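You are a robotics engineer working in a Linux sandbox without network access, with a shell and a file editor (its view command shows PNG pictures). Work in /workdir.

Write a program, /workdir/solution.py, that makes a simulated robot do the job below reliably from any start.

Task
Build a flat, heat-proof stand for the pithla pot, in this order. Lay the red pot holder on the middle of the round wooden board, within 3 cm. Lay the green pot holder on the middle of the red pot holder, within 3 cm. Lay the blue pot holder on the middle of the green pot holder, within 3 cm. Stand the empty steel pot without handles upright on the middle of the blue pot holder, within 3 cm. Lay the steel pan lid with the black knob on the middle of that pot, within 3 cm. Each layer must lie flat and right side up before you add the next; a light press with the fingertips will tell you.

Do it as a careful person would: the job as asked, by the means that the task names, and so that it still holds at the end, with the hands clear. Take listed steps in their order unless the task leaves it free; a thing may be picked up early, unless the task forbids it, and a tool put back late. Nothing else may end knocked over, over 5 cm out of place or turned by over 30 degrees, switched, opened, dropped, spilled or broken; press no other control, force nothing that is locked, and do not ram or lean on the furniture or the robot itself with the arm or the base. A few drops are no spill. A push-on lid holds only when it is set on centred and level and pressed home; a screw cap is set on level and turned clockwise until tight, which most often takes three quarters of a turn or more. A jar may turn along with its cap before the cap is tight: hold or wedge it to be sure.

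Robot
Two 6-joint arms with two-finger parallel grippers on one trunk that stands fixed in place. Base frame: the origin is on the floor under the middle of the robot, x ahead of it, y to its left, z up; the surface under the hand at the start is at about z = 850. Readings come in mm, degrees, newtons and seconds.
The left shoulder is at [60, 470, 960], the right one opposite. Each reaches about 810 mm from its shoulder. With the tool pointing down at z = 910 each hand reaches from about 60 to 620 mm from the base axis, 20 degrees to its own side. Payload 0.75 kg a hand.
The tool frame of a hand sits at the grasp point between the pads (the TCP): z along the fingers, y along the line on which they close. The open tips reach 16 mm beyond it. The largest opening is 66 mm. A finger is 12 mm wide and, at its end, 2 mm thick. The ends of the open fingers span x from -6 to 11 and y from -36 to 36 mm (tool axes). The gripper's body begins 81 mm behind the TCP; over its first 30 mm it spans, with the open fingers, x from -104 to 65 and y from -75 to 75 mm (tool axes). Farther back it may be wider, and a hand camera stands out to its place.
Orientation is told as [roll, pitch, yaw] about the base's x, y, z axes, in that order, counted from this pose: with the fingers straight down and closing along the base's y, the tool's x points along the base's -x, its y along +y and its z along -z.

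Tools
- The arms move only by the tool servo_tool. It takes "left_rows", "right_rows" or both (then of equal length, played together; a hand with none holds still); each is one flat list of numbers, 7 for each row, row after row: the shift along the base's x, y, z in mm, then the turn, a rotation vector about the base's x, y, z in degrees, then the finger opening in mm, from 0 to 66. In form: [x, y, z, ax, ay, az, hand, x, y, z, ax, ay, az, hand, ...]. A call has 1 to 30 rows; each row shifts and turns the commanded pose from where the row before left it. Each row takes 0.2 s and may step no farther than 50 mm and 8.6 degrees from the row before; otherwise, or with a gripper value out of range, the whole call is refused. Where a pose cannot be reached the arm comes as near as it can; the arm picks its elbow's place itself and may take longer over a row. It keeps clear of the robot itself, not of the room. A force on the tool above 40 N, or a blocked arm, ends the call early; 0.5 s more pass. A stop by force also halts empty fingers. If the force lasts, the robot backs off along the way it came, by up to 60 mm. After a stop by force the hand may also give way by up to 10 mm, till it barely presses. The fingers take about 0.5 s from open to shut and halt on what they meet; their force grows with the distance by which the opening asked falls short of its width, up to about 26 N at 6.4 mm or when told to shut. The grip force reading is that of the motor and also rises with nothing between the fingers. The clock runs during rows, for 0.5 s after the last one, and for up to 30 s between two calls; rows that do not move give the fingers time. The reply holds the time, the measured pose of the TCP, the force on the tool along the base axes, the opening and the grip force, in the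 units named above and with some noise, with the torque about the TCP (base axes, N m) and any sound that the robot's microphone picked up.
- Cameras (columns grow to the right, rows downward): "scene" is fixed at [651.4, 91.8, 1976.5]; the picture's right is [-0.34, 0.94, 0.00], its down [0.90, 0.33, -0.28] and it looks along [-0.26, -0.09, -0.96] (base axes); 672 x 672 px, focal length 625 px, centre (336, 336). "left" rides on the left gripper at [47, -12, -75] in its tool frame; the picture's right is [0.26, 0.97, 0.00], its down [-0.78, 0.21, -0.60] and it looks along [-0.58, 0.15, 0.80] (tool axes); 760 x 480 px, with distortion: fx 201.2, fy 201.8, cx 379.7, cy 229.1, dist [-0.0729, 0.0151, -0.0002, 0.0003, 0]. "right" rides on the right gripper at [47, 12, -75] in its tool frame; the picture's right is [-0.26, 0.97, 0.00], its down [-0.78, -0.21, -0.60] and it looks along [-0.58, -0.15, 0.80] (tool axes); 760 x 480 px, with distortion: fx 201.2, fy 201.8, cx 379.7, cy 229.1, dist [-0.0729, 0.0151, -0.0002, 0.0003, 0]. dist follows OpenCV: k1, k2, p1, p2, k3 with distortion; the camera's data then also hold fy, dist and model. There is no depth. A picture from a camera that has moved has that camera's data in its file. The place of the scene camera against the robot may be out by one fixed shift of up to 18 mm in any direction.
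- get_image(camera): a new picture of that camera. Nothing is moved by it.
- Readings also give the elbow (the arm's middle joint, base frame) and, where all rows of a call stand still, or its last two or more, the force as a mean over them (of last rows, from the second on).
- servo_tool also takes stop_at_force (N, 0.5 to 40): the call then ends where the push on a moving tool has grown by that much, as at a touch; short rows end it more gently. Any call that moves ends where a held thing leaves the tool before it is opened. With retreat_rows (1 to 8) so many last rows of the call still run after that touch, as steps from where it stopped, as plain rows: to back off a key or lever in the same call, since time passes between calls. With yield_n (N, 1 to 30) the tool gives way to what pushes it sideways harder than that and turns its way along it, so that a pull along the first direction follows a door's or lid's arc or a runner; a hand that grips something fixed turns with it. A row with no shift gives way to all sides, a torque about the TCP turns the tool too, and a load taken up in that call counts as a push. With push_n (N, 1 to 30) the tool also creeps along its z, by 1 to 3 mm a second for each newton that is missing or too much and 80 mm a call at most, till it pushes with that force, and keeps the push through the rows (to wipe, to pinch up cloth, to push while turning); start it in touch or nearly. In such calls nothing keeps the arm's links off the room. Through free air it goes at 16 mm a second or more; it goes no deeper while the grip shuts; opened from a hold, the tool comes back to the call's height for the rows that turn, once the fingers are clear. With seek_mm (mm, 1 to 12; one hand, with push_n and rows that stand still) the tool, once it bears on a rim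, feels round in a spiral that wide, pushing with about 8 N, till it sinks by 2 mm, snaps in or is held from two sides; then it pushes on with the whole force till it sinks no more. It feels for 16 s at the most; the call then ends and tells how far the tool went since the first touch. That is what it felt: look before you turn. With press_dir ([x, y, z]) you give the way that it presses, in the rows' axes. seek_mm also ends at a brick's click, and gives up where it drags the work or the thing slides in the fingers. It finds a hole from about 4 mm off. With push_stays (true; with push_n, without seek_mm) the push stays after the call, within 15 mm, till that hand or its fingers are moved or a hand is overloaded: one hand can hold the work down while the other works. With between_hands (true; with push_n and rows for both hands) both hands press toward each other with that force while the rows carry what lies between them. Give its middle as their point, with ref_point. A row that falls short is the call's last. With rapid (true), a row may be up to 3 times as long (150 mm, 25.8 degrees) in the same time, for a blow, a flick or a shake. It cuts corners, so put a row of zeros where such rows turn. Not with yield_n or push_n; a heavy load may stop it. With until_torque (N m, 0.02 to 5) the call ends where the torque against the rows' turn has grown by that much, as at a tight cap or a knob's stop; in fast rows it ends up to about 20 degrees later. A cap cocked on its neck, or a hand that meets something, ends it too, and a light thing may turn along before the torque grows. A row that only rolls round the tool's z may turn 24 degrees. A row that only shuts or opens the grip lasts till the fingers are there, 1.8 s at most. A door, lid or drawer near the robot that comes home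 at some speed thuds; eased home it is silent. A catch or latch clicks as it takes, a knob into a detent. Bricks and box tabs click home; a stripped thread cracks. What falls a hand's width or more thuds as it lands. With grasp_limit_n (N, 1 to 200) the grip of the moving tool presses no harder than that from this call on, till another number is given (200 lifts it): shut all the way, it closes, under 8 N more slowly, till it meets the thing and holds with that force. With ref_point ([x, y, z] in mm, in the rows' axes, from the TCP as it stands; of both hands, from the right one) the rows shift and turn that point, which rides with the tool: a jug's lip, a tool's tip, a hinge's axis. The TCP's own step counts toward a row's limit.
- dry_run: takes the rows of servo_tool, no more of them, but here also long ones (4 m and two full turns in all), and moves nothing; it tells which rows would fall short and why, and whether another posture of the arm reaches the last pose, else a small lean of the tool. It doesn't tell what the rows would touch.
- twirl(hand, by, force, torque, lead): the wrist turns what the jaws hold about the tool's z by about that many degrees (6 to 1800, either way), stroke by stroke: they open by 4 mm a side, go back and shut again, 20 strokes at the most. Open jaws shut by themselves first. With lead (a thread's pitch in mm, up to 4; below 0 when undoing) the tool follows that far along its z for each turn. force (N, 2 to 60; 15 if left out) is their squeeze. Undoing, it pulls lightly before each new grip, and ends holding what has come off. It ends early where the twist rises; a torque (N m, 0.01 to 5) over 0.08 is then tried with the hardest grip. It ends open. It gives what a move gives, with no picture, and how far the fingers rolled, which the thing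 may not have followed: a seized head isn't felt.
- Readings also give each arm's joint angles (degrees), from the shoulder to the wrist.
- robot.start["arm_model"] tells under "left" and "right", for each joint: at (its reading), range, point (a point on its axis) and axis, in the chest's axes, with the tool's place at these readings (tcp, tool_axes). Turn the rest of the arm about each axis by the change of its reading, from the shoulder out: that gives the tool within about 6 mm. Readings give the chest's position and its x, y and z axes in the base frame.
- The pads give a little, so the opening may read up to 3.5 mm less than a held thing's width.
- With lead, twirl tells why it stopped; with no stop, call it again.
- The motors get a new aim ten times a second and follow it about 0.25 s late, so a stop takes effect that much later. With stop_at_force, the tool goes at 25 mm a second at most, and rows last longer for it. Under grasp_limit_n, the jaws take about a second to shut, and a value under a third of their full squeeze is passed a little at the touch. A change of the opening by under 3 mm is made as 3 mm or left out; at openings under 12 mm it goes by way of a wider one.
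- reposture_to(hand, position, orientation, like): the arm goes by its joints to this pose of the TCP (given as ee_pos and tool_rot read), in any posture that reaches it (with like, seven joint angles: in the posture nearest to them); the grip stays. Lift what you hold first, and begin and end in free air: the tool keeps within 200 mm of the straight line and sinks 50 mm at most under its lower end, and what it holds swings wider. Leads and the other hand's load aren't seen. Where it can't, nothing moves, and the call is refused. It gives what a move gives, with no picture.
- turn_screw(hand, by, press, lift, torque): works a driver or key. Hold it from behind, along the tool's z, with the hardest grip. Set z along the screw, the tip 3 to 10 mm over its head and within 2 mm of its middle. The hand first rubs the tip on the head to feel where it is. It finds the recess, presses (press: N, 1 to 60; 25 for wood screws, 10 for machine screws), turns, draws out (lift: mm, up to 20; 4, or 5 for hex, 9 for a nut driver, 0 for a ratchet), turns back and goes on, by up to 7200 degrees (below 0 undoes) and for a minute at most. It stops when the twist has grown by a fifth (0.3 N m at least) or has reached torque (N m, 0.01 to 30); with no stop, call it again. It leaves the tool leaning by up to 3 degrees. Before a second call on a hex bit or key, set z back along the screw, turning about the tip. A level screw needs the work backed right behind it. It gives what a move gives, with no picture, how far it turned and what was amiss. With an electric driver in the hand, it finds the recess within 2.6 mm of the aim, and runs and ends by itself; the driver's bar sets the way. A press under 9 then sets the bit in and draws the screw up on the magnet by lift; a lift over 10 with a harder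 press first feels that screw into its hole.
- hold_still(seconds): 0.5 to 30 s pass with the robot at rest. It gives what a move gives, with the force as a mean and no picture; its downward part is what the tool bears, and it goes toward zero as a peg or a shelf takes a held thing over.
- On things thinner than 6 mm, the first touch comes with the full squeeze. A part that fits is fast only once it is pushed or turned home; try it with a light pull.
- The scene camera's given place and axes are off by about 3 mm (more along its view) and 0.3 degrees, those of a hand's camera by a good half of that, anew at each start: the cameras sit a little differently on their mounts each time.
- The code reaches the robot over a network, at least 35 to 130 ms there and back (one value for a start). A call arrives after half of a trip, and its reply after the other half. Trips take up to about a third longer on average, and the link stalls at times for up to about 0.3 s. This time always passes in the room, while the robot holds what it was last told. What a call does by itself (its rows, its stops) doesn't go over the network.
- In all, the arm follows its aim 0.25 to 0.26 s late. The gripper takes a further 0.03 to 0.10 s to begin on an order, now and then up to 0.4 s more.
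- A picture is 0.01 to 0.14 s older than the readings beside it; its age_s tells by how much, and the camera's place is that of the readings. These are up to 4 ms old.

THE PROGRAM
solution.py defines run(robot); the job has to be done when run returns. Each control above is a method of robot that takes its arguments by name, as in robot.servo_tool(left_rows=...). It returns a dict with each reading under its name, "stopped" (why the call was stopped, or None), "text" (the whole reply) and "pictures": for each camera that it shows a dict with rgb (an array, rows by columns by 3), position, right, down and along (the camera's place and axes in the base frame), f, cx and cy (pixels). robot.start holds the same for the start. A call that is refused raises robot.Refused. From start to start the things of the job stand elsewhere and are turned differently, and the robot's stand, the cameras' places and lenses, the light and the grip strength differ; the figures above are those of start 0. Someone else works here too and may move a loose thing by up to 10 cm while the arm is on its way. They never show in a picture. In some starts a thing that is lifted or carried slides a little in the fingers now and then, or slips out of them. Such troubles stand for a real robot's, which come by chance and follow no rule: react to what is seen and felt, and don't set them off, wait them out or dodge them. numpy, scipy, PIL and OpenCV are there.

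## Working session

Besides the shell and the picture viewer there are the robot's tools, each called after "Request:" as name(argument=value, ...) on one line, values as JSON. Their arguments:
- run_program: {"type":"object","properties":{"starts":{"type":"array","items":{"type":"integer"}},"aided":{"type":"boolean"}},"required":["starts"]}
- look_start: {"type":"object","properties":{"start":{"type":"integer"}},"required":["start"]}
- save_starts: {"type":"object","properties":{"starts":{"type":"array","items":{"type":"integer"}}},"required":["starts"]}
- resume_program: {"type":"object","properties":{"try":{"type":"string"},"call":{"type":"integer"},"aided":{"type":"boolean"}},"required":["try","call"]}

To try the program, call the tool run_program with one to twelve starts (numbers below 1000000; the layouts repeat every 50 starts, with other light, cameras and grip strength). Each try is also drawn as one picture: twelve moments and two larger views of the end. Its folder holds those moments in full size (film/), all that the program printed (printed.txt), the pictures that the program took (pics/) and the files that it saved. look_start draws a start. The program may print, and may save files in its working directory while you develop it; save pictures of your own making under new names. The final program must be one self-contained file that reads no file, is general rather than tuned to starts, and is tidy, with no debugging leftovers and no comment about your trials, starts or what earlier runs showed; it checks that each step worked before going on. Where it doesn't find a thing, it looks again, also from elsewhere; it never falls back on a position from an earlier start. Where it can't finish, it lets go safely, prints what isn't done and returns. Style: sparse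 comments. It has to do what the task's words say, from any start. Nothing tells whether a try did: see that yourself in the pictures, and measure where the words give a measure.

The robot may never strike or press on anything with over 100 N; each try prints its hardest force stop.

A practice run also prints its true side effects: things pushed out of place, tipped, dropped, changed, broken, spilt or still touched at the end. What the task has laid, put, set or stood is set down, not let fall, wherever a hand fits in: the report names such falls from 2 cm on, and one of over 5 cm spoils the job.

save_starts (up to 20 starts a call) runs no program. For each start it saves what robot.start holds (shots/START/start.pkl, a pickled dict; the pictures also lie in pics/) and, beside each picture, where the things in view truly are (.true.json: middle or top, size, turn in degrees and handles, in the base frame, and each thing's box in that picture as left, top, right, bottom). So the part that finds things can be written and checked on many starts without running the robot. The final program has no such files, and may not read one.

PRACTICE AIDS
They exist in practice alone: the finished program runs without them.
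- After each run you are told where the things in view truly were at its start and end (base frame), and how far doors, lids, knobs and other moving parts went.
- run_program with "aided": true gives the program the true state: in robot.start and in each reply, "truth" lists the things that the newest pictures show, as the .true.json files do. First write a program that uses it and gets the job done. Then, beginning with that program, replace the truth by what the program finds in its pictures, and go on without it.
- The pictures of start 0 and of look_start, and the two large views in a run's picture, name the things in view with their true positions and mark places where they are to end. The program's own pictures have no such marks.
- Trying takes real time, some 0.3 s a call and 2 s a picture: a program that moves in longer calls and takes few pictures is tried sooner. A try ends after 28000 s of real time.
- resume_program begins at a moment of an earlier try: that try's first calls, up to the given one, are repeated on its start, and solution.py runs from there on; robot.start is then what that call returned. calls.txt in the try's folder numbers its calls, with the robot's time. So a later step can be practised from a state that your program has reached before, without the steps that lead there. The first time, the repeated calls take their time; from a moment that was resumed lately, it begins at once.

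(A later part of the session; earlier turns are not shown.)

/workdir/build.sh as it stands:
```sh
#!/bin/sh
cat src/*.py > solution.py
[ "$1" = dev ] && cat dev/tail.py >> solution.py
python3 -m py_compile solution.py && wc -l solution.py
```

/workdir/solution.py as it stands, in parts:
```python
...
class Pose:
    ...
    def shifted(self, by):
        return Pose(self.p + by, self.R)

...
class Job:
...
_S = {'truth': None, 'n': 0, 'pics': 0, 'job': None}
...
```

```bash
cd /workdir && cat src/e_job.py; cat dev/tail.py; cat dev/chk.py
```

```text
# ---------------------------------------------------------------- the job

WELL_CENTRED, CENTRED, FLAT, MOST_MOVES = 16.0, 25.0, 11.0, 10


class Stuck(Exception):
    """The job cannot be finished."""


@dataclass
class Load:
    """A thing in a hand: its pose in the tool's axes, and where it was taken from."""
    arm: Arm
    thing: Thing
    hold: Pose
    source: Pose
    sag: float = 0.0

    @property
    def pose(self):
        return self.arm.tool @ self.hold

    @property
    def gripped(self):
        return self.thing.width[0] < self.arm.opening < self.thing.width[1]

    def tool_for(self, pose, above=0.0):
        return pose.shifted(above * Z) @ self.hold.inverse()


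class Job:
    def __init__(self, robot):
        self.robot = robot
        self.arms = [Arm(robot, "left"), Arm(robot, "right")]
        self.layers = [Board("round board"), Holder("red pot holder", 0), Holder("green pot holder", 1),
                       Holder("blue pot holder", 2), Pot("steel pot"), Lid("pan lid")]
        self.built = 1
        self.clutter = self.counter = self.load = self.probe = None
        self.probe_error = np.zeros(3), np.zeros(3)
        self.felt, self.moves = {}, dict.fromkeys(self.layers, 0)

    # -- knowing where things are

    def heights(self, without=None):
        heights = np.full(CELLS.shape[:2], COUNTER) if self.clutter is None else self.clutter.copy()
        if without is not None:
            heights[without.distance(without.pose, CELLS) < 20] = COUNTER
        for thing in self.layers:
            if thing is not without and thing.pose is not None:
                heights = np.maximum(heights, thing.top * (thing.distance(thing.pose, CELLS) < CELL / 2))
        return heights

    def scene(self):
        view = View(self.robot.get_image(camera="scene")["pictures"]["scene"])
        for arm in self.arms:
            arm.hide_in(view)
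        return view

    def offset(self, level):
        """How far this layer's middle is from that of the layer that belongs under it."""
        base, thing = self.layers[level - 1:level + 1]
        return norm(thing.middles(thing.pose) - base.middles(base.pose)).max()

    def resting_height(self, thing, places):
        """The height of the thing's origin if it lies at these places, on the counter or on a lower layer."""
        z = np.full(places.shape[:-1], COUNTER + thing.rise)
        for base in self.layers[:self.layers.index(thing)]:
            if base.pose is not None:
                over = norm(places[..., :2] - base.pose.p[:2]) < 0.8 * base.radius
                z = np.maximum(z, over * (base.top + thing.rise))
        return z

    def find(self, view, thing, within=np.inf, slack=FROM_ABOVE):
        """The thing's pose, no farther than this from where it was, or None."""
        places = CELLS[30::thing.stride, ::thing.stride].reshape(-1, 3).copy()
        if thing.pose is not None:
            places = places[norm(places[:, :2] - thing.pose.p[:2]) < within]
        places[:, 2] = self.resting_height(thing, places)
        guess = thing.search(view, places)
        pose = thing.refine(view, guess, slack)
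        return pose and view.at_height(pose, self.resting_height(thing, guess.p)).levelled()

    def seek(self, thing):
        """Look once more from above, then from each hand in several places."""
        pose = self.find(self.scene(), thing)
        for arm in self.arms:
            for bearing in (-50, -15, 20):
                if pose is None:
                    R = yawed(bearing * arm.sign)
                    self.travel(arm, Pose(arm.shoulder + R @ [330, 0, 170], R @ DOWN))
                    pose = self.find(arm.view(), thing, slack=FROM_HAND)
            self.park(arm)
        if pose is None:
            raise Stuck(f"the {thing.name} was not found")
        return pose

    def locate(self, view, level):
        """A layer's pose, given those of the layers that may lie on it."""
        thing, upper = self.layers[level], self.layers[level + 1:]
        if thing.pose is None:
            return self.find(view, thing) or self.seek(thing)
        cover = min((norm(other.pose.p[:2] - thing.pose.p[:2]) for other in upper), default=np.inf)
        if cover > 150:
            return self.find(view, thing, 150) or self.find(view, thing) or self.seek(thing)
        if cover > 2 * CENTRED:
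            return self.find(view, thing, 200) or thing.glimpse(view)
        return thing.glimpse(view)

    def survey(self):
        """With the hands clear, find every layer from the top down."""
        for arm in self.arms:
            self.park(arm)
        view = self.scene()
        for level, thing in reversed(list(enumerate(self.layers))):
            thing.pose = self.locate(view, level)
            thing.hide_in(view, thing.pose)
        for thing in self.layers:
            thing.pose = view.at_height(thing.pose, self.resting_height(thing, thing.pose.p))
        if self.clutter is None:
            self.clutter, self.counter = find_clutter(view, self.layers), find_counter(self.layers)

    def glance(self):
        """While a thing is held, notice whether another that is in plain view has been moved."""
        view = self.scene()
        self.load.thing.hide_in(view, self.load.pose)
        for thing in self.layers[self.built - 1:]:
            if thing is not self.load.thing and view.share_seen(thing.pose.points(thing.rim())) > 0.7:
                pose = self.find(view, thing, 130)
                if pose is not None and norm(pose.p - thing.pose.p) > 12:
                    thing.pose = pose

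    # -- the empty hand

    def travel(self, arm, tool):
        arm.follow([*route(arm, arm.tool, tool, padded(self.heights()))[1], tool], 40.0, keep_lead=False)

    def park(self, arm):
        if norm(arm.tool.p - arm.home.p) > 50:
            self.travel(arm, arm.home)

    def press(self, thing):
        """Feel with the fingertips at what height the arm reads this layer's top."""
        if self.probe is None:
            place = self.layers[0].pose.p
            options = [(arm, yawed(heading(place - arm.shoulder)) @ turn(-Y * lean) @ DOWN, lean / 10)
                       for arm in self.arms for lean in (0, 10, 20, 30)]
            self.probe = min(options, key=lambda o: o[0].strain(Pose(place + 190 * Z, o[1])) + o[2])[:2]
        arm, R = self.probe
        arm.bias, arm.twist = self.probe_error
        spot, arm.grip = thing.press_spot(R)
        tool = Pose(spot, R).backed(TIP)
        self.travel(arm, arm.within_reach(tool.shifted(55 * Z)))
        if isinstance(thing, Steel):
            self.sight(arm, thing, FROM_HAND / 3, needed=False)
        else:
            self.sight(arm, thing, FROM_HAND, needed=False)
            self.probe_error = arm.bias, arm.twist
        arm.settle(tool.shifted(20 * Z), 4.0, 8.0)
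        self.felt[thing] = arm.touch_down(tool, 30) or np.nan
        arm.follow([tool.shifted(50 * Z)], keep_lead=False)

    def lies_flat(self, thing, base):
        self.press(thing)
        return abs(self.felt[thing] - self.felt[base] - (thing.top - base.top)) < FLAT

    # -- taking and setting down

    def seat(self, thing, R):
        base = self.layers[self.built - 1]
        middles = base.middles(base.pose) - thing.middles(Pose(np.zeros(3), R))
        return Pose(np.r_[middles.mean(axis=0), base.top + thing.rise], R)

    def choose(self, thing):
        seats = stacked([self.seat(thing, R) for R in yawed(np.arange(0, 360, 15))])
        base = self.layers[self.built - 1]
        apart = np.abs(heading(seats.R[:, :, 0] @ base.pose.R))
        # A loop right over the one below is in the fingers' way; opposite loops make the pile lopsided.
        drawbacks = (3.0 * (apart < 25) + apart / 150) * bool(thing.overhang and base.overhang)
        planner = Planner(self.arms, thing, self.heights(thing), self.counter)
        move = planner.best(seats, drawbacks, due=thing is self.layers[self.built])
        if move is None:
            raise Stuck(f"no grip on the {thing.name} is within reach")
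        return move

    def sight(self, arm, thing, slack, needed=True):
        """Correct the hand's pose by how its camera sees the thing."""
        seen = thing.refine(arm.view(), thing.pose, slack)
        if seen is None and needed:
            raise Trouble(f"the {thing.name} is not where it was")
        if seen is None:
            return
        relative, before = arm.tool.inverse() @ seen, thing.pose
        arm.calibrate(before @ relative.inverse())
        thing.pose = arm.tool @ relative
        if norm(thing.pose.p - before.p) > 25:
            raise Trouble(f"the {thing.name} has been moved")

    def take(self, arm, thing, grip):
        arm.grip = thing.gape
        wrist = (thing.pose @ grip).backed(HAND + 75)
        peek = turn(thing.peek * limited(np.cross(-Z, thing.pose.p - wrist.p), 1.0))
        self.travel(arm, arm.within_reach(Pose(wrist.p, peek @ wrist.R).backed(-HAND)))
        self.sight(arm, thing, FROM_HAND)
        for back in (45, 24, 24, 24):
            arm.settle((thing.pose @ grip).backed(back))
            expected = thing.pose.inverse() @ arm.tool
            self.sight(arm, thing, FROM_CLOSE)
            surprise = norm((thing.pose @ expected).p - arm.tool.p)
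            if surprise > 12:
                raise Trouble(f"the {thing.name} has been moved")
            if surprise < 4 and back < 45:
                break
        tool = thing.pose @ grip
        if isinstance(thing, Holder):
            arm.settle(tool.shifted(8 * Z), 1.8, 4.0)
            arm.touch_down(tool, 10)
            if arm.tool.p[2] > tool.p[2] + 3:
                arm.touch_down(tool, 10)
            arm.slide(-thing.pose.R[:, 0])
        else:
            arm.settle(tool, 2.5, 3.0, 10.0)
        miss = arm.tool.p - tool.p
        if norm(miss[:2]) > 11 or miss[2] > 7:
            raise Trouble(f"the fingers did not get to the {thing.name}")
        self.load = Load(arm, thing, grip.inverse(), thing.pose.levelled())
        arm.set_fingers(0.0)
        self.load.hold = arm.tool.inverse() @ thing.pose
        self.check_grip()

    def check_grip(self):
        if not self.load.gripped:
            raise Trouble(f"the {self.load.thing.name} is not in the fingers")

    def measure_hold(self):
        """See anew how the thing sits in the fingers."""
        self.check_grip()
        load, view = self.load, self.load.arm.view()
        seen = load.thing.refine(view, load.pose, FROM_HAND / 3)
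        if seen is not None:
            hold = load.arm.tool.inverse() @ seen
            slide = hold.R @ (hold.inverse().p - load.hold.inverse().p)
            if abs(slide[1]) < 7 and norm(slide) < 25:
                load.hold = hold
                return
        if not load.sag and load.thing.sags(view, load.arm.tool, load.pose):
            load.sag = load.thing.sag
            raise Trouble(f"the {load.thing.name} has slid in the fingers")

    def carry(self, goal):
        load = self.load
        start, end = load.tool_for(load.pose.levelled()), load.tool_for(goal, CLEARANCE)
        underside = load.thing.underside - load.sag * Z
        _, way = route(load.arm, start, end, padded(self.heights(load.thing)), load.hold, underside)
        stretch = 2 if load.thing.sag > load.sag else 8
        for first in range(0, len(way), stretch):
            load.arm.follow(way[first:first + stretch])
            self.measure_hold()

    def align(self, goal):
        """Hover over the goal, by what the scene camera sees of the thing."""
        load, arm = self.load, self.load.arm
        for _ in range(3):
            arm.settle(load.tool_for(goal, 28), 4.0, 9.0)
            view, believed = self.scene(), load.pose
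            seen = load.thing.refine(view, believed, FROM_ABOVE)
            shift = np.zeros(3) if seen is None else view.at_height(seen, believed.p[2]).p - believed.p
            arm.bias = arm.bias + shift
            if norm(shift) < 8:
                return

    def set_down(self, goal):
        load, arm = self.load, self.load.arm
        arm.settle(load.tool_for(goal, 18), 3.0, 9.0)
        self.check_grip()
        if isinstance(load.thing, Holder):
            arm.touch_down(load.tool_for(goal), 4)
        elif arm.touch_down(load.tool_for(goal), 40):
            arm.follow([arm.tool], 6.0, keep_lead=False)
        else:
            raise Trouble(f"the {load.thing.name} met nothing to rest on")
        self.let_go(arm)

    def let_go(self, arm):
        if self.load is not None:
            thing, pose = self.load.thing, self.load.pose.levelled()
            thing.pose, self.load = Pose(np.r_[pose.p[:2], self.resting_height(thing, pose.p)], pose.R), None
            arm.set_fingers(thing.gape)
        arm.follow([arm.tool.backed(70)], 15.0, keep_lead=False)

    def lay(self, thing):
        self.moves[thing] += 1
        if self.moves[thing] > MOST_MOVES:
            raise Stuck(f"the {thing.name} could not be laid in its place")
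        for arm in self.arms:
            self.park(arm)
        move = self.choose(thing)
        move.arm.failed_grips.append(thing.pose @ move.grip)
        self.take(move.arm, thing, move.grip)
        move.arm.settle(self.load.tool_for(self.load.source, CLEARANCE), 6.0, 12.0, 10.0)
        self.measure_hold()
        self.glance()
        goal = self.seat(thing, move.goal.R) if move.onto_stack else move.goal
        self.carry(goal)
        self.align(goal)
        self.set_down(goal)
        move.arm.failed_grips.pop()

    def recover(self):
        """Put back what is still held, get the hands clear, and trust no earlier correction."""
        load = self.load
        if load is not None and load.gripped:
            self.carry(load.source)
            self.set_down(load.source)
        elif load is not None:
            self.let_go(load.arm)
        else:
            for arm in self.arms:
                if norm(arm.tool.p - arm.home.p) > 50:
                    self.let_go(arm)
        for arm in self.arms:
            arm.calibrate(arm.reading)

    # -- the whole

    def pile(self):
        """The last good layer, the one that is due, and any later ones that lie in their way."""
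        pile = self.layers[self.built - 1:self.built + 1]
        for thing in self.layers[self.built + 1:]:
            if self.moves[thing] and any(map(thing.overlaps, pile)):
                pile.append(thing)
        return pile

    def advance(self):
        """Look, then check the newest layer or bring it nearer to its place."""
        self.survey()
        self.built = next((level for level in range(1, self.built) if self.offset(level) > CENTRED), self.built)
        if self.built == len(self.layers):
            return True
        base, thing = self.layers[self.built - 1:self.built + 1]
        tolerance = WELL_CENTRED if self.moves[thing] < 3 else CENTRED
        uppermost = self.pile()[-1]
        if uppermost is not thing:
            self.lay(uppermost)
        elif base not in self.felt:
            self.press(base)
        elif self.offset(self.built) < tolerance and self.lies_flat(thing, base):
            self.built += 1
        else:
            self.lay(thing)
        return False

    def build(self):
        troubled = False
        for _ in range(60):
            try:
                if troubled:
                    self.recover()
                troubled = False
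                if self.advance():
                    return
            except Trouble as trouble:
                print(f"Trying again: {trouble}")
                troubled = True
        raise Stuck("too many steps went wrong")

    def withdraw(self):
        for _ in range(3):
            with suppress(Trouble, self.robot.Refused):
                self.recover()
                for arm in self.arms:
                    self.park(arm)
                return


def run(robot):
    job = Job(robot)
    try:
        job.build()
        print("Done: each layer lies flat on the middle of the one below.")
    except (Stuck, robot.Refused) as reason:
        job.withdraw()
        print(f"Stopped: {reason}. Not in place: {', '.join(thing.name for thing in job.layers[job.built:])}.")


# ---- development logging
import time as _time, traceback as _tb
np.set_printoptions(precision=1, suppress=True, linewidth=200)
_log = open('log.txt', 'w')
def L(*a):
    print(*a, file=_log, flush=True)
Pose.yaw = property(lambda s: float(heading(s.R[:, 0])))
_S = {'truth': None, 'n': 0, 'pics': 0, 'job': None}
class _Proxy:
    def __init__(s, r): s.r = r; s.start = r.start; s.Refused = r.Refused
    def servo_tool(s, **k):
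        r = s.r.servo_tool(**k); _S['n'] += 1; _S['last'] = r; return r
    def get_image(s, **k):
        r = s.r.get_image(**k); _S['n'] += 1; _S['pics'] += 1; _S['truth'] = r.get('truth')
        L(f"  [{_S['n']}] PIC {_S['pics']} {k['camera']}", _tr()); return r
def _tr():
    T = _S['truth']; J = _S['job']; th = _S.get('thing')
    if not isinstance(T, list) or th is None or th.pose is None: return ''
    key = {'round': 'board', 'steel': 'steel pot', 'pan': 'pan lid'}.get(th.name.split()[0], 'holder')
    c = [t for t in T if key in t['name']]
    if not c: return ''
    ref = th.pose.p + [0, 0, 0]
    if J.load and J.load.thing is th: ref = J.load.pose.p
    t = min(c, key=lambda t: norm(np.array(t['centre']) - ref))
    return f"truth {t['centre']} yaw {t.get('yaw')} tilt {t.get('tilt')} z {t.get('foot_top_z')}"
_play = Arm.play
def play(s, commands, pace):
    try: _play(s, commands, pace)
    finally:
        r = _S['last']
        L(f"  [{_S['n']}] {s.side[0]} p", s.reading.p, 'lead', s.command.p - s.reading.p, turn_of(s.command.R @ s.reading.R.T), 'op', s.opening, 'f', np.array(r[s.side + '_ft_force']), np.array(s.posture(s.reading)), r['stopped'] or '')
Arm.play = play
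def _wrap(cls, name, after=None, loud=False):
    f = getattr(cls, name)
    def g(s, *a, **k):
        for x in a:
            if isinstance(x, Thing):
                if name in ('lay', 'press'): _S['thing'] = x
                break
        L(name.upper(), *[x.name for x in a if isinstance(x, Thing)])
        try: r = f(s, *a, **k)
        except Trouble as e:
            L('TROUBLE', name, e); raise
        if after:
            m = after(s, r, *a); L('  =>', name, m)
            if loud: print(f"[{_S['n']}]", name, m)
        return r
    setattr(cls, name, g)
_f = lambda v: np.array2string(np.array(v, float), precision=1, suppress_small=True)
_wrap(Job, 'sight', lambda s, r, arm, th, sl: f"bias {_f(arm.bias)} twist {_f(arm.twist)}")
_wrap(Job, 'choose', lambda s, m, th: f"{th.name[:5]} {m.arm.side} cost {m.cost:.0f} lean {np.degrees(np.arccos(min(1,-m.grip.R[2,2]))):.0f} camx {m.grip.R[0,0]:.1f} {'stack' if m.onto_stack else 'relay'} {_f(m.goal.p)}", True)
_wrap(Job, 'measure_hold', lambda s, h: f"hold {_f(s.load.hold.p)} lean {_f(s.load.pose.lean)} pose {_f(s.load.pose.p)} op {s.load.arm.opening}")
_wrap(Job, 'survey', lambda s, r: ' '.join(f"{t.name[:3]}{_f(t.pose.p)}{t.pose.yaw:.0f}" for t in s.layers) + ' off ' + _f([s.offset(i) for i in range(1,6)]))
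_wrap(Job, 'press', lambda s, r, th: f"{th.name[:5]} felt {s.felt[th]:.1f} top {th.top:.0f}")
_wrap(Job, 'align', lambda s, r, g: f"bias {_f(s.load.arm.bias)}")
for _n in ('take', 'carry', 'set_down', 'lay', 'let_go', 'seek', 'recover'): _wrap(Job, _n)
_init = Job.__init__
RESUME = None
def init(s, robot):
    _init(s, robot); _S['job'] = s
    if RESUME:
        import re, glob, json
        from PIL import Image
        run_, call, s.built = RESUME
        lines = open(f'/workdir/runs/{run_}/log.txt').read().split('\n')
        P = lambda l: [Pose(np.array(a.split(), float), yawed(float(b))) for a, b in re.findall(r'\w{3}\[(.*?)\](-?\d+)', l)][:6]
        first = True
        for l in lines:
            m = re.match(r'\s+\[(\d+)\]', l)
            if m and int(m[1]) > call: break
            if '=> survey' in l:
                for t, p in zip(s.layers, P(l)): t.pose = p
                if first:
                    f = sorted(glob.glob(f'/workdir/runs/{run_}/pics/*scene.png'))[1]
                    c = {k: np.array(v) if isinstance(v, list) else v for k, v in json.load(open(f[:-3] + 'json')).items()}
                    c['rgb'] = np.asarray(Image.open(f).convert('RGB')); v = View(c)
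                    for t in s.layers: t.hide_in(v, t.pose)
                    s.clutter, s.counter, first = find_clutter(v, s.layers), find_counter(s.layers), False
            m = re.match(r'\s+=> press (.{5}) felt (\S+)', l)
            if m: s.felt[[t for t in s.layers if t.name[:5] == m[1]][0]] = float(m[2])
            if l.startswith('LAY'): s.moves[[t for t in s.layers if t.name == l[4:]][0]] += 1
Job.__init__ = init
_run = run
def run(robot):
    try: _run(_Proxy(robot))
    except Exception:
        L(_tb.format_exc()); print(_tb.format_exc()[-600:])
"""End offsets from a pasted run report are read by eye; this lists per-run troubles, peak forces and press steps."""
import re,glob,sys,numpy as np
for f in sorted(sum([glob.glob(f'/workdir/runs/{p}*/log.txt') for p in sys.argv[1:]],[])):
    t=open(f).read()
    F=[np.linalg.norm(np.array(m.split(),float)) for m in re.findall(r' f \[(.*?)\]',t)]
    felt=[float(x) for x in re.findall(r'felt (\S+)',t)]
    off=re.findall(r'off \[(.*?)\]',t)[-1]
    print(f.split('/')[-2],f'maxF {max(F):.0f}','felt',np.diff(felt).round(0),'off',off,'troubles',t.count('TROUBLE lay')+t.count('TROUBLE press'))
```

```bash
cd /workdir && cp -r src src_bak_021 && ./build.sh dev && echo "RESUME = ('020_start54', 321, 4)" >> solution.py && tail -3 solution.py && sed -n 355,365p runs/020_start54/calls.txt | cut -c1-160
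```

```text
1249 solution.py
    except Exception:
        L(_tb.format_exc()); print(_tb.format_exc()[-600:])
RESUME = ('020_start54', 321, 4)
355 372.9 s servo_tool
356 373.7 s servo_tool
357 374.9 s servo_tool
358 376.9 s servo_tool
359 378.5 s servo_tool
360 382.1 s servo_tool
361 382.2 s get_image
362 385.4 s servo_tool
363 385.4 s get_image
364 386.9 s servo_tool
365 387.7 s servo_tool
```

Request:
resume_program(try="020_start54", call=360, aided=true)

```text
start 54: the program ran to its end; ended at 503 s after 114 calls; force stops 0; side effects: none; picture: runs/022_start54/film.png
truly, at the start (base frame, mm): pot holder middle [330.0, 421.0, 856.0], turned -18.0 degrees; round rolling board middle [370.0, 120.0, 861.0], turned -90.0 degrees; pot holder middle [350.0, -120.0, 856.0], turned -90.0 degrees; pot holder middle [321.0, -364.0, 856.0], turned -179.0 degrees; small steel pot middle [639.0, -176.0, 894.0], turned 28.0 degrees; steel pan lid middle [590.0, 340.0, 870.0], turned -90.0 degrees; top brown cabinet drawer middle [521.0, 150.0, 728.0], slid to 0.0 (shut 0.0, open 575.0)
truly, at the end (base frame, mm): pot holder middle [370.0, 126.0, 878.0], turned -15.0 degrees; round rolling board middle [367.0, 122.0, 861.0], turned -88.0 degrees; pot holder middle [368.0, 120.0, 888.0], turned 15.0 degrees; pot holder middle [367.0, 108.0, 899.0], turned 151.0 degrees; small steel pot middle [372.0, 116.0, 947.0], turned 7.0 degrees; steel pan lid middle [370.0, 118.0, 1011.0], turned -85.0 degrees; chopped green chilli bowl middle [340.0, -590.0, 868.0], turned -90.0 degrees
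truly, parts that move: top brown cabinet drawer slides from 0 (shut) to 575 (open) mm: 0 at the start, 0 to 0 on the way, 0 at the end; second brown cabinet drawer slides from 0 (shut) to 575 (open) mm: 0 at the start, 0 to 0 on the way, 0 at the end
[1] choose steel left cost 0 lean 12 camx 0.9 stack [365.5 130.  991.5]
Trying again: the steel pot has been moved
[9] choose steel left cost 0 lean 12 camx 1.0 stack [365.5 130.  991.5]
[63] choose pan l left cost 2 lean 20 camx -0.8 stack [366.9 124.6 992.5]
Done: each layer lies flat on the middle of the one below.
```

```bash
cd /workdir && grep -n "=> survey\|TROUBLE\|^LAY" runs/020_start54/log.txt | cut -c1-260 | tail -30; grep -n "=> survey\|TROUBLE\|^LAY" runs/022_start54/log.txt | cut -c1-260
```

```text
387:  => survey rou[364.9 130.5 861. ]0 red[360.8 125.  878. ]76 gre[365.7 122.5 888.5]105 blu[368.5 134.8 899. ]-119 ste[ 638.1 -170.6  938. ]0 pan[588.2 354.5 851. ]-5 off [  6.8   5.4  12.6 407.4 527.5]
408:  => survey rou[364.9 130.5 861. ]0 red[360.8 125.  878. ]76 gre[365.7 122.5 888.5]105 blu[368.2 134.9 899. ]-119 ste[ 638.1 -170.6  938. ]1 pan[588.2 354.6 851. ]-4 off [  6.8   5.4  12.7 407.6 527.5]
409:LAY steel pot
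471:  => survey rou[364.9 130.5 861. ]0 red[360.8 125.  878. ]76 gre[365.7 122.5 888.5]105 blu[368.2 134.9 899. ]-119 ste[316. -82. 938.]-1 pan[588.3 354.6 851. ]-11 off [  6.8   5.4  12.6 223.1 514.6]
472:LAY steel pot
532:  => survey rou[364.9 130.5 861. ]0 red[360.8 125.  878. ]76 gre[365.7 122.5 888.5]105 blu[368.2 134.9 899. ]-119 ste[368.1 129.7 991.5]0 pan[588.3 354.6 851. ]-3 off [  6.8   5.4  12.6   7.1 314.7]
567:LAY steel pot
579:TROUBLE sight the steel pot is not where it was
580:TROUBLE take the steel pot is not where it was
581:TROUBLE lay the steel pot is not where it was
588:  => survey rou[364.9 130.5 861. ]0 red[360.8 125.  878. ]76 gre[365.7 122.5 888.5]105 blu[368.2 134.9 899. ]-119 ste[367.9 129.8 991.5]-0 pan[588.2 354.5 851. ]0 off [  6.8   5.4  12.6   7.1 314.7]
626:LAY steel pot
639:TROUBLE take the steel pot has been moved
640:TROUBLE lay the steel pot has been moved
647:  => survey rou[364.9 130.5 861. ]0 red[360.8 125.  878. ]76 gre[365.7 122.5 888.5]105 blu[368.2 134.9 899. ]-119 ste[368.  129.8 991.5]0 pan[588.3 354.6 851. ]-5 off [  6.8   5.4  12.6   7.1 314.8]
686:LAY steel pot
699:TROUBLE sight the steel pot is not where it was
700:TROUBLE take the steel pot is not where it was
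701:TROUBLE lay the steel pot is not where it was
708:  => survey rou[364.9 130.5 861. ]0 red[360.8 125.  878. ]76 gre[365.7 122.5 888.5]105 blu[368.2 134.9 899. ]-119 ste[368.1 130.  991.5]-5 pan[588.1 354.5 851. ]4 off [  6.8   5.4  12.6   7.3 314.3]
746:LAY steel pot
814:  => survey rou[364.9 130.5 861. ]0 red[360.8 125.  878. ]76 gre[365.7 122.5 888.5]105 blu[368.2 134.9 899. ]-119 ste[366.2 128.5 991.5]21 pan[588.2 354.6 851. ]0 off [  6.8   5.4  12.6   6.7 316.9]
852:LAY steel pot
880:TROUBLE take the steel pot is not in the fingers
881:TROUBLE lay the steel pot is not in the fingers
889:  => survey rou[391.6 297.  861. ]0 red[391.6 297.  878. ]76 gre[391.6 297.  888.5]105 blu[391.6 297.  856. ]-24 ste[382.3 102.4 991.5]-0 pan[588.1 354.6 851. ]1 off [ 11.2   5.7  20.3 194.9 325.6]
890:LAY steel pot
928:TROUBLE align the left arm was stopped: stopped in row 1 (left hand): the force on the tool passed its limit at 40 N (the readings are from after the stop); the commanded pose is now the measured one
929:TROUBLE lay the left arm was stopped: stopped in row 1 (left hand): the force on the tool passed its limit at 40 N (the readings are from after the stop); the commanded pose is now the measured one
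968:  => survey rou[391.6 297.  861. ]0 red[391.6 297.  878. ]76 gre[403.5 278.9 888.5]105 blu[403.5 278.9 899. ]-30 ste[360.3  98.1 938. ]12 pan[588.2 354.6 851. ]-1 off [ 11.2  21.7  20.8 185.9 343.1]
3:  => survey rou[364.9 130.5 861. ]0 red[360.8 125.  878. ]76 gre[365.7 122.5 888.5]105 blu[368.2 134.9 899. ]-119 ste[367.4  64.7 991.5]-0 pan[588.2 354.6 851. ]3 off [  6.9   5.5  12.6  70.2 364.4]
4:LAY steel pot
17:TROUBLE take the steel pot has been moved
18:TROUBLE lay the steel pot has been moved
25:  => survey rou[364.9 130.5 861. ]0 red[360.8 125.  878. ]76 gre[365.7 122.5 888.5]105 blu[368.2 134.9 899. ]-119 ste[351.9 148.9 991.5]1 pan[588.2 354.5 851. ]-0 off [  6.9   5.5  12.6  26.2 313.2]
26:LAY steel pot
85:  => survey rou[364.9 130.5 861. ]0 red[360.8 125.  878. ]76 gre[365.7 122.5 888.5]105 blu[368.2 134.9 899. ]-119 ste[365.9 125.8 991.5]-5 pan[588.1 354.6 851. ]8 off [  6.9   5.5  12.6   9.4 318.9]
108:  => survey rou[364.9 130.5 861. ]0 red[360.8 125.  878. ]76 gre[365.7 122.5 888.5]105 blu[368.2 134.9 899. ]-119 ste[366.9 124.6 991.5]10 pan[588.2 354.5 851. ]-7 off [  6.9   5.5  12.6  10.4 319.1]
109:LAY pan lid
169:  => survey rou[364.9 130.5 861. ]0 red[360.8 125.  878. ]76 gre[365.7 122.5 888.5]105 blu[368.2 134.9 899. ]-119 ste[366.9 124.6 991.5]10 pan[365.6 128.8 992.5]9 off [ 6.9  5.5 12.6 10.4  4.4]
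188:  => survey rou[364.9 130.5 861. ]0 red[360.8 125.  878. ]76 gre[365.7 122.5 888.5]105 blu[368.2 134.9 899. ]-119 ste[366.9 124.6 991.5]10 pan[365.7 128.5 992.5]1 off [ 6.9  5.5 12.6 10.4  4.2]
```

View /workdir/runs/022_start54/film.png

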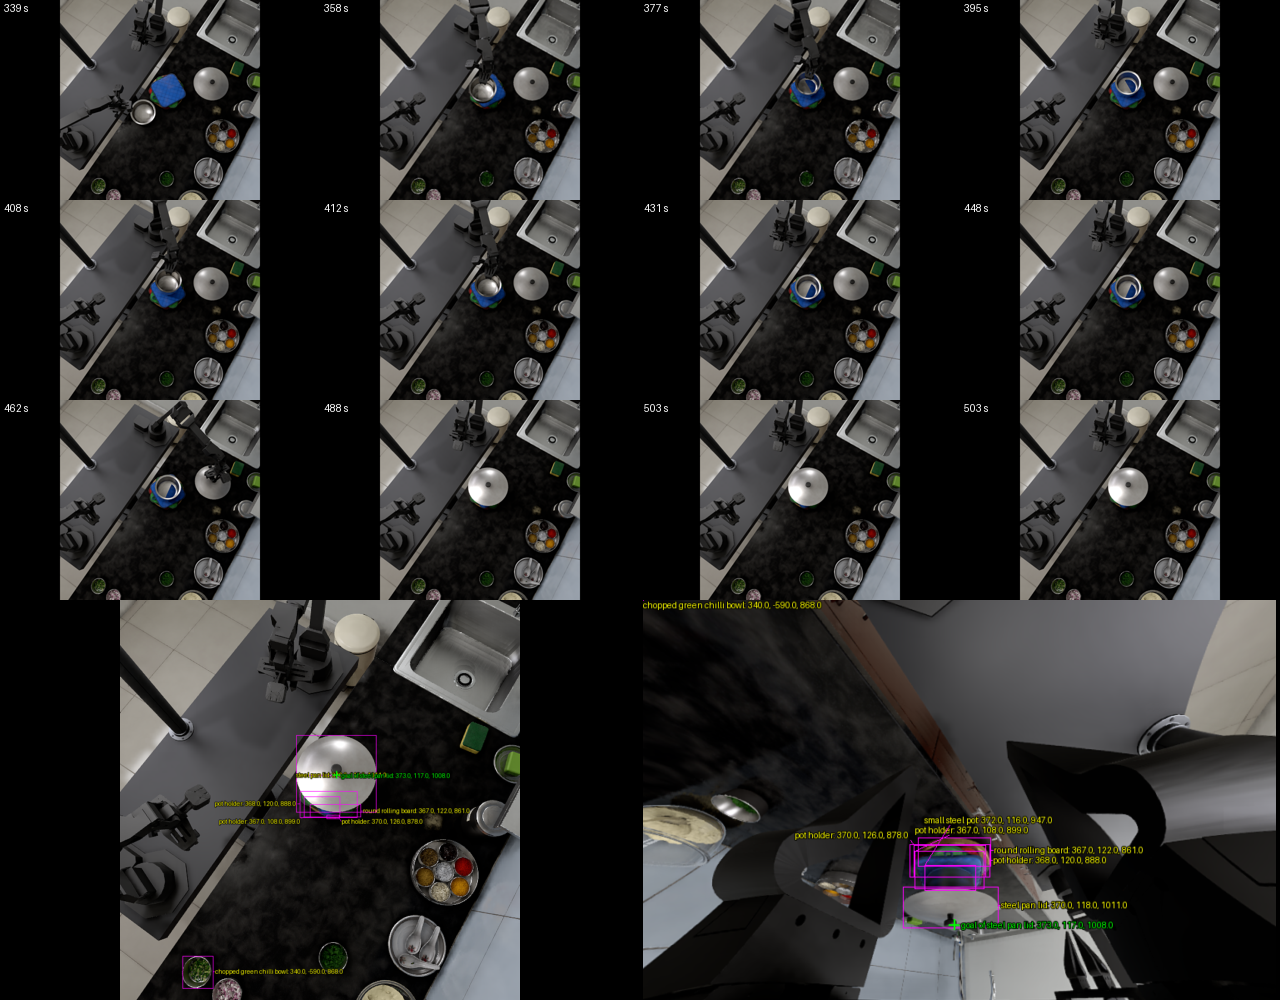

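View /workdir/runs/020_start54/film.png

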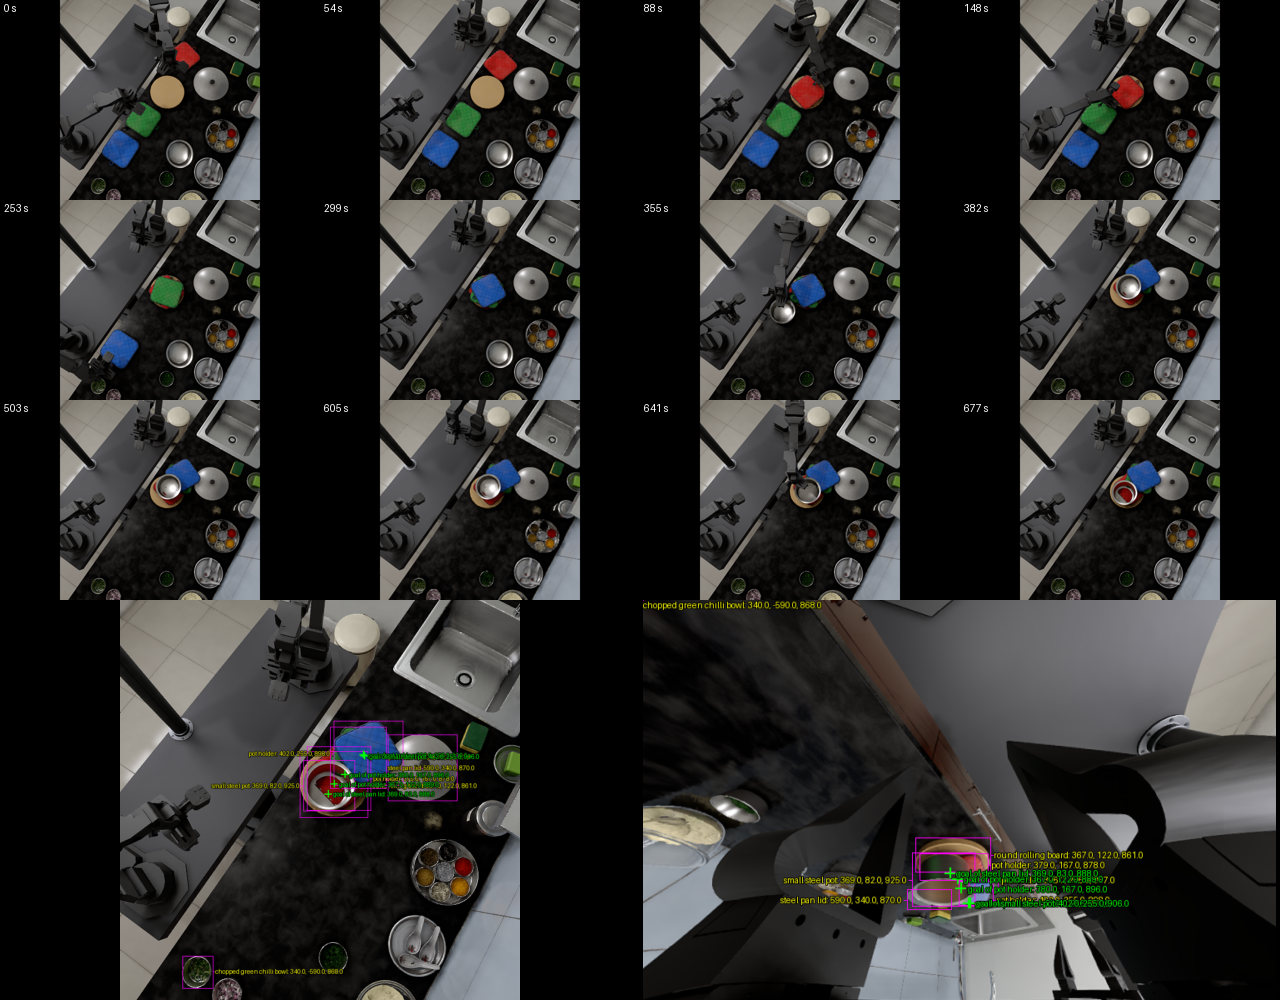

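```bash
cd /workdir && sed -n 488,535p runs/020_start54/log.txt | cut -c1-200; tail -3 runs/020_start54/calls.txt
```

```text
  [328] l p [282.1 -35.3 913.9] lead [-1.6 -0.8 -3.9] [ 0.2 -0.  -0.1] op 55.5 f [ 0.8 -1.   5.7] [527.1  63.2  85.2] 
  [329] l p [282.4 -34.5 910.4] lead [-1.9 -1.6 -0.4] [-0.   0.1 -0.2] op 5.6 f [-5.3 13.6 -0.3] [525.9  62.7  85. ] 
  [330] l p [280.9 -32.5 928.2] lead [-0.4 -3.6 16.8] [-1.8 -0.5 -0.4] op 5.6 f [-4.5 10.9 -8.5] [535.4  68.4  85. ] 
  [331] l p [281.2 -36.2 934.9] lead [ 0.8 -1.9 27.3] [-2.8 -1.1 -0. ] op 5.6 f [ -0.8   2.3 -10.3] [538.3  68.8  85.6] 
MEASURE_HOLD
  [332] PIC 61 left truth [319.0, -89.0, 921.0] yaw 27.0 tilt 3 z [873.0, 969.0]
  => measure_hold hold [  2.8  70.  -11. ] lean [-2.3 -0.8  0. ] pose [313.9 -80.1 965.7] op 5.6
  [333] PIC 62 scene truth [319.0, -89.0, 921.0] yaw 27.0 tilt 3 z [873.0, 969.0]
CARRY
  [334] l p [ 336.9  125.6 1031.9] lead [-3.   5.9 14.1] [-1.3 -1.2 -0. ] op 6.5 f [ 11.9 -16.    4.3] [487.3  76.4 114.8] 
  [335] l p [ 345.8  179.5 1029.8] lead [-0.8  7.9  5.2] [ 0.2 -1.1  0.6] op 6.8 f [  8.4 -13.8   4.2] [459.1  74.6 125.3] 
MEASURE_HOLD
  [336] PIC 63 left truth [353.0, 143.0, 951.0] yaw 15.0 tilt 31 z [865.0, 1036.0]
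  => measure_hold hold [  2.8  70.  -11. ] lean [-1.4 -0.2  0. ] pose [ 362.6  128.2 1059.5] op 6.8
ALIGN
  [337] l p [ 344.7  184.7 1007.4] lead [  2.5   4.8 -10.7] [1.8 0.1 1.2] op 8.7 f [-0.6 -2.9 13.5] [440.   69.1 125.5] 
  [338] l p [347.5 183.2 992.8] lead [  2.9   3.2 -12.1] [1.9 0.7 1. ] op 9.9 f [-11.2   8.2  12. ] [439.7  68.5 124.3] 
  [339] PIC 64 scene truth [374.0, 129.0, 935.0] yaw 17.0 tilt 12 z [870.0, 1001.0]
  [340] l p [343.6 191.4 989.9] lead [ -2.3   8.9 -10.6] [2.2 0.8 0.6] op 10.5 f [  7.6 -10.9  18. ] [431.5  67.8 125. ] 
  [341] l p [337.2 199.  986.8] lead [-1.1  7.  -7.5] [1.9 0.3 0.2] op 11.2 f [ 6.3 -9.6 15.5] [424.3  67.9 125.1] 
  [342] PIC 65 scene truth [369.0, 137.0, 946.0] yaw 18.0 tilt 10 z [886.0, 1006.0]
  [343] l p [340.2 195.2 988.2] lead [ 2.7  1.9 -4.3] [ 1.2 -0.1  0.3] op 10.5 f [-8.1  6.6  1.7] [429.6  68.5 125.3] 
  [344] l p [343.9 190.  988.9] lead [ 2.8  2.  -5. ] [ 0.8 -0.3  0.2] op 9.9 f [-8.7  6.1  2.8] [434.1  68.5 125. ] 
  [345] PIC 66 scene truth [374.0, 133.0, 939.0] yaw 18.0 tilt 11 z [875.0, 1002.0]
  => align bias [7.1 0.2 7.4]
SET_DOWN
  [346] l p [344.2 189.9 988. ] lead [ -2.6   6.9 -11.6] [1.8 0.5 0.3] op 9.6 f [ 7.6 -9.3 18.7] [428.8  66.3 125.5] 
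  [347] l p [339.  194.  985.5] lead [-2.7  7.7 -9.1] [2.2 0.6 0.4] op 9.9 f [ 7.8 -9.5 13.2] [424.4  66.6 125.4] 
  [348] l p [338.  195.2 984.9] lead [ -1.8   6.9 -10.7] [2.1 0.5 0.3] op 9.9 f [ 7.4 -9.3 15.3] [423.4  66.7 125.2] 
  [349] l p [337.9 196.  984.7] lead [ -1.7   6.1 -12.6] [2.1 0.6 0.3] op 9.9 f [ 6.7 -8.6 18.6] [422.4  66.4 125.3] 
  [350] l p [338.5 196.1 983.6] lead [ -2.3   6.  -13.7] [2.2 0.8 0.1] op 9.9 f [ 5.3 -6.5 19.6] [421.4  66.  125.1] 
  [351] l p [339.  195.9 983.2] lead [ -2.7   5.6 -15.5] [2.3 0.9 0.2] op 9.6 f [ 3.1 -4.6 15.7] [421.2  65.8 125.2] 
  [352] l p [338.9 196.2 980.8] lead [ -2.6   5.3 -15.3] [2.3 1.1 0.2] op 8.4 f [ 2.8 -4.5 21.7] [419.3  65.1 125.3] 
  [353] l p [339.2 196.1 980.7] lead [ -2.9   4.7 -17.4] [2.4 1.2 0.1] op 8.4 f [ 2.2 -1.8 24.9] [419.   64.9 125.2] 
  [354] l p [340.  195.6 980.8] lead [ -3.7   5.2 -19.7] [2.6 1.3 0.2] op 8.4 f [ 4.8 -8.1 26.4] [419.2  64.7 125.4] 
  [355] l p [340.4 195.1 980.6] lead [ -4.1   5.7 -21.7] [2.7 1.6 0.1] op 8.4 f [ 1.7 -4.8 29.6] [418.7  64.4 125.2] 
  [356] l p [338.7 196.5 980.4] lead [ -2.4   4.3 -11.6] [2.2 1.  0.3] op 8.7 f [-7.9  6.8  5.8] [419.1  65.1 125.3] 
  [357] l p [338.2 195.8 981.5] lead [ 0.5  0.7 -1.1] [ 0.3 -0.5  0.1] op 8.4 f [-8.3  6.5 -3.3] [420.5  65.7 125.8] 
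LET_GO
  [358] l p [338.7 195.8 981.8] lead [ 0.   0.7 -1.4] [ 0.4 -0.4  0.2] op 56.1 f [-5.   3.6 -0.5] [420.6  65.6 125.9] 
  [359] l p [ 337.5  204.4 1038.7] lead [-2.2  1.5 12.3] [-0.6 -1.7 -0.1] op 56.1 f [ 0.4 -2.1 -7.2] [452.8  78.2 126.6] 
SURVEY
  [360] l p [ 117.4  245.3 1062.4] lead [-4.5  4.5  0.2] [-1.4  0.7  0. ] op 56.1 f [  3.4 -12.5   5.1] [380.1  90.5  -0.8] 
  [361] PIC 67 scene truth [373.0, 132.0, 937.0] yaw 15.0 tilt 14 z [867.0, 1006.0]
  => survey rou[364.9 130.5 861. ]0 red[360.8 125.  878. ]76 gre[365.7 122.5 888.5]105 blu[368.2 134.9 899. ]-119 ste[368.1 129.7 991.5]0 pan[588.3 354.6 851. ]-3 off [  6.8   5.4  12.6   7.1 314.7]
PRESS steel pot
  [362] l p [ 321.3  167.2 1061.3] lead [ 0.9 -0.6 -1. ] [-1.3  0.4  0.5] op 66.0 f [-9.7  9.8 -5.6] [497.   90.7   0.8] 
SIGHT steel pot
664 674.5 s servo_tool
665 677.3 s servo_tool
666 677.4 s get_image
```

```bash
cd /workdir && cat > dev/crooked.py <<'EOF'

_seat, _off = Job.seat, Job.offset
def seat(s, thing, R):
    p = _seat(s, thing, R)
    return p.shifted(np.array([0, 42., 0])) if thing.name.startswith('green') and not _S.get('armed') else p
def offset(s, level):
    if s.built >= 5: _S['armed'] = True
    o = _off(s, level)
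    return 0 if level == 2 and not _S.get('armed') and o < 70 else o
Job.seat, Job.offset = seat, offset
EOF
./build.sh dev && cat dev/crooked.py >> solution.py && python3 -m py_compile solution.py
```

```text
1249 solution.py
```

Request:
run_program(starts=[58,59,61], aided=true)

```text
start 58: the program ran to its end; ended at 1029 s after 1056 calls; force stops 0; side effects: none; picture: runs/023_start58/film.png
truly, at the start (base frame, mm): pot holder middle [388.0, 393.0, 856.0], turned 99.0 degrees; round rolling board middle [420.0, 120.0, 861.0], turned -90.0 degrees; pot holder middle [395.0, -176.0, 856.0], turned 0.0 degrees; pot holder middle [368.0, -408.0, 856.0], turned 3.0 degrees; small steel pot middle [646.0, -166.0, 894.0], turned -60.0 degrees; steel pan lid middle [640.0, 340.0, 870.0], turned -90.0 degrees
truly, at the end (base frame, mm): pot holder middle [403.0, 139.0, 878.0], turned 102.0 degrees; round rolling board middle [402.0, 129.0, 861.0], turned -88.0 degrees; pot holder middle [415.0, 145.0, 888.0], turned 44.0 degrees; pot holder middle [422.0, 144.0, 899.0], turned 14.0 degrees; small steel pot middle [418.0, 137.0, 947.0], turned -57.0 degrees; steel pan lid middle [417.0, 133.0, 1010.0], turned -93.0 degrees
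truly, parts that move: top brown cabinet drawer slides from 0 (shut) to 575 (open) mm: 0 at the start, 0 to 0 on the way, 0 at the end; second brown cabinet drawer slides from 0 (shut) to 575 (open) mm: 0 at the start, 0 to 0 on the way, 0 at the end
[18] choose red p left cost 1 lean 0 camx -1.0 stack [428.7 116.2 878. ]
[77] choose green right cost 14 lean 0 camx -1.0 relay [ 380. -140.  856.]
[122] choose green left cost 9 lean 15 camx 1.0 stack [427.2 154.7 888.5]
[199] choose blue  right cost 14 lean 0 camx -1.0 relay [ 380. -140.  856.]
[244] choose blue  left cost 9 lean 15 camx 1.0 stack [426.3 151.  899. ]
[307] choose steel right cost 17 lean 20 camx 0.5 relay [ 360. -120.  938.]
[361] choose steel left cost 7 lean 20 camx 0.9 stack [426.2 155.4 991.5]
[423] choose steel left cost 8 lean 12 camx 0.0 relay [400. 400. 938.]
[472] choose blue  left cost 22 lean 15 camx 1.0 relay [ 380. -120.  856.]
[516] choose green left cost 1 lean 0 camx 1.0 stack [427.2 112.7 888.5]
[574] choose blue  left cost 8 lean 15 camx 1.0 stack [424.  109.9 899. ]
[620] choose blue  left cost 23 lean 15 camx 1.0 relay [ 380. -120.  856.]
[662] choose green left cost 34 lean 30 camx 0.9 relay [640.   0. 856.]
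[719] choose red p left cost 0 lean 0 camx -1.0 stack [428.7 116.2 878. ]
[780] choose green left cost 14 lean 30 camx 0.9 stack [425.8 113.9 888.5]
Trying again: the fingers did not get to the green pot holder
[805] choose green left cost 20 lean 30 camx 0.9 stack [418.  127.7 888.5]
[863] choose blue  left cost 8 lean 15 camx 1.0 stack [417.3 125.7 899. ]
[932] choose steel left cost 1 lean 12 camx 0.3 stack [422.5 136.4 991.5]
[994] choose pan l left cost 5 lean 35 camx -0.8 stack [422.4 132.6 992.5]
Done: each layer lies flat on the middle of the one below.

start 59: the program ran to its end; ended at 976 s after 949 calls; force stops 0; side effects: none; picture: runs/023_start59/film.png
truly, at the start (base frame, mm): pot holder middle [346.0, 357.0, 856.0], turned 2.0 degrees; round rolling board middle [420.0, 120.0, 861.0], turned -90.0 degrees; pot holder middle [363.0, -110.0, 856.0], turned -92.0 degrees; pot holder middle [371.0, -328.0, 856.0], turned 95.0 degrees; small steel pot middle [665.0, -120.0, 894.0], turned 94.0 degrees; steel pan lid middle [640.0, 340.0, 870.0], turned -90.0 degrees
truly, at the end (base frame, mm): pot holder middle [428.0, 122.0, 878.0], turned 8.0 degrees; round rolling board middle [421.0, 120.0, 861.0], turned -90.0 degrees; pot holder middle [412.0, 136.0, 888.0], turned 54.0 degrees; pot holder middle [415.0, 136.0, 899.0], turned 15.0 degrees; small steel pot middle [414.0, 134.0, 947.0], turned 77.0 degrees; steel pan lid middle [414.0, 133.0, 1011.0], turned -89.0 degrees
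truly, parts that move: top brown cabinet drawer slides from 0 (shut) to 575 (open) mm: 0 at the start, 0 to 0 on the way, 0 at the end; second brown cabinet drawer slides from 0 (shut) to 575 (open) mm: 0 at the start, 0 to 0 on the way, 0 at the end; pot cupboard drawer slides from 0 (shut) to 575 (open) mm: 0 at the start, 0 to 0 on the way, 0 at the end
[19] choose red p left cost 1 lean 0 camx -1.0 stack [408.2 109.6 878. ]
Trying again: the left arm was stopped: stopped in row 8 (left hand): the held thing left the tool; the commanded pose is now the measured one
[48] choose red p left cost 1 lean 0 camx -1.0 stack [408. 109. 878.]
[109] choose green right cost 15 lean 0 camx -1.0 relay [ 340. -120.  856.]
[157] choose green left cost 7 lean 15 camx 1.0 stack [418.2 149.1 888.5]
[225] choose blue  right cost 14 lean 0 camx 1.0 relay [ 340. -140.  856.]
[269] choose blue  left cost 8 lean 15 camx 1.0 stack [411.4 147.8 899. ]
[337] choose steel right cost 17 lean 30 camx 0.5 relay [320. -80. 938.]
[386] choose steel left cost 2 lean 12 camx 1.0 stack [413.6 149.8 991.5]
[456] choose steel left cost 8 lean 12 camx -0.3 relay [320. 360. 938.]
[510] choose blue  left cost 19 lean 15 camx 1.0 relay [ 340. -120.  856.]
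Trying again: the left arm was stopped: stopped in row 2 (left hand): the held thing left the tool; the commanded pose is now the measured one
[536] choose blue  left cost 21 lean 15 camx -1.0 relay [ 340. -120.  856.]
[579] choose green left cost 1 lean 0 camx 1.0 stack [418.2 107.1 888.5]
[638] choose blue  left cost 7 lean 15 camx -1.0 stack [414.9 104.3 899. ]
[699] choose blue  left cost 19 lean 15 camx 1.0 relay [ 340. -120.  856.]
[755] choose blue  left cost 7 lean 15 camx 1.0 stack [400.4 117.8 899. ]
[823] choose steel left cost 1 lean 12 camx -0.3 stack [401.2 126.8 991.5]
[894] choose pan l left cost 4 lean 20 camx -0.9 stack [402.9 128.  992.5]
Done: each layer lies flat on the middle of the one below.

start 61: the program ran to its end; ended at 794 s after 826 calls; force stops 0; side effects: none; picture: runs/023_start61/film.png
truly, at the start (base frame, mm): pot holder middle [356.0, 436.0, 856.0], turned -109.0 degrees; round rolling board middle [370.0, 170.0, 861.0], turned -90.0 degrees; pot holder middle [350.0, -70.0, 856.0], turned -90.0 degrees; pot holder middle [326.0, -273.0, 856.0], turned 87.0 degrees; small steel pot middle [560.0, -135.0, 894.0], turned 7.0 degrees; steel pan lid middle [624.0, 371.0, 870.0], turned 179.0 degrees; top brown cabinet drawer middle [521.0, 200.0, 728.0], slid to 0.0 (shut 0.0, open 575.0)
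truly, at the end (base frame, mm): pot holder middle [378.0, 178.0, 878.0], turned -75.0 degrees; round rolling board middle [370.0, 170.0, 861.0], turned -90.0 degrees; pot holder middle [378.0, 186.0, 888.0], turned -19.0 degrees; pot holder middle [375.0, 183.0, 899.0], turned 28.0 degrees; small steel pot middle [374.0, 179.0, 947.0], turned 8.0 degrees; steel pan lid middle [374.0, 178.0, 1011.0], turned 179.0 degrees; chopped green chilli bowl middle [340.0, -540.0, 868.0], turned -90.0 degrees
truly, parts that move: top brown cabinet drawer slides from 0 (shut) to 575 (open) mm: 0 at the start, 0 to 0 on the way, 0 at the end; second brown cabinet drawer slides from 0 (shut) to 575 (open) mm: 0 at the start, 0 to 0 on the way, 0 at the end
[21] choose red p left cost 1 lean 0 camx -1.0 stack [361.3 167.6 878. ]
[82] choose green right cost 16 lean 15 camx -1.0 relay [320. -80. 856.]
Trying again: the green pot holder is not where it was
[91] choose green right cost 23 lean 30 camx -0.9 relay [320. -80. 856.]
[152] choose green left cost 3 lean 0 camx -1.0 stack [363.6 212.4 888.5]
[222] choose blue  right cost 9 lean 0 camx -1.0 relay [340. -80. 856.]
[268] choose blue  left cost 3 lean 0 camx 1.0 stack [366.1 212.2 899. ]
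[337] choose steel right cost 7 lean 12 camx 0.5 relay [320. -80. 938.]
[381] choose steel left cost 2 lean 12 camx 0.9 stack [357.6 217.6 991.5]
[456] choose steel left cost 8 lean 12 camx -0.3 relay [400. 440. 938.]
[512] choose blue  left cost 10 lean 0 camx 1.0 relay [340. -80. 856.]
[561] choose green left cost 0 lean 0 camx -1.0 stack [363.6 170.4 888.5]
[620] choose blue  left cost 3 lean 0 camx 1.0 stack [367.  171.3 899. ]
[687] choose steel left cost 1 lean 12 camx 0.0 stack [368.  178.2 991.5]
[765] choose pan l left cost 2 lean 20 camx -0.9 stack [370.4 178.6 992.5]
Done: each layer lies flat on the middle of the one below.
```

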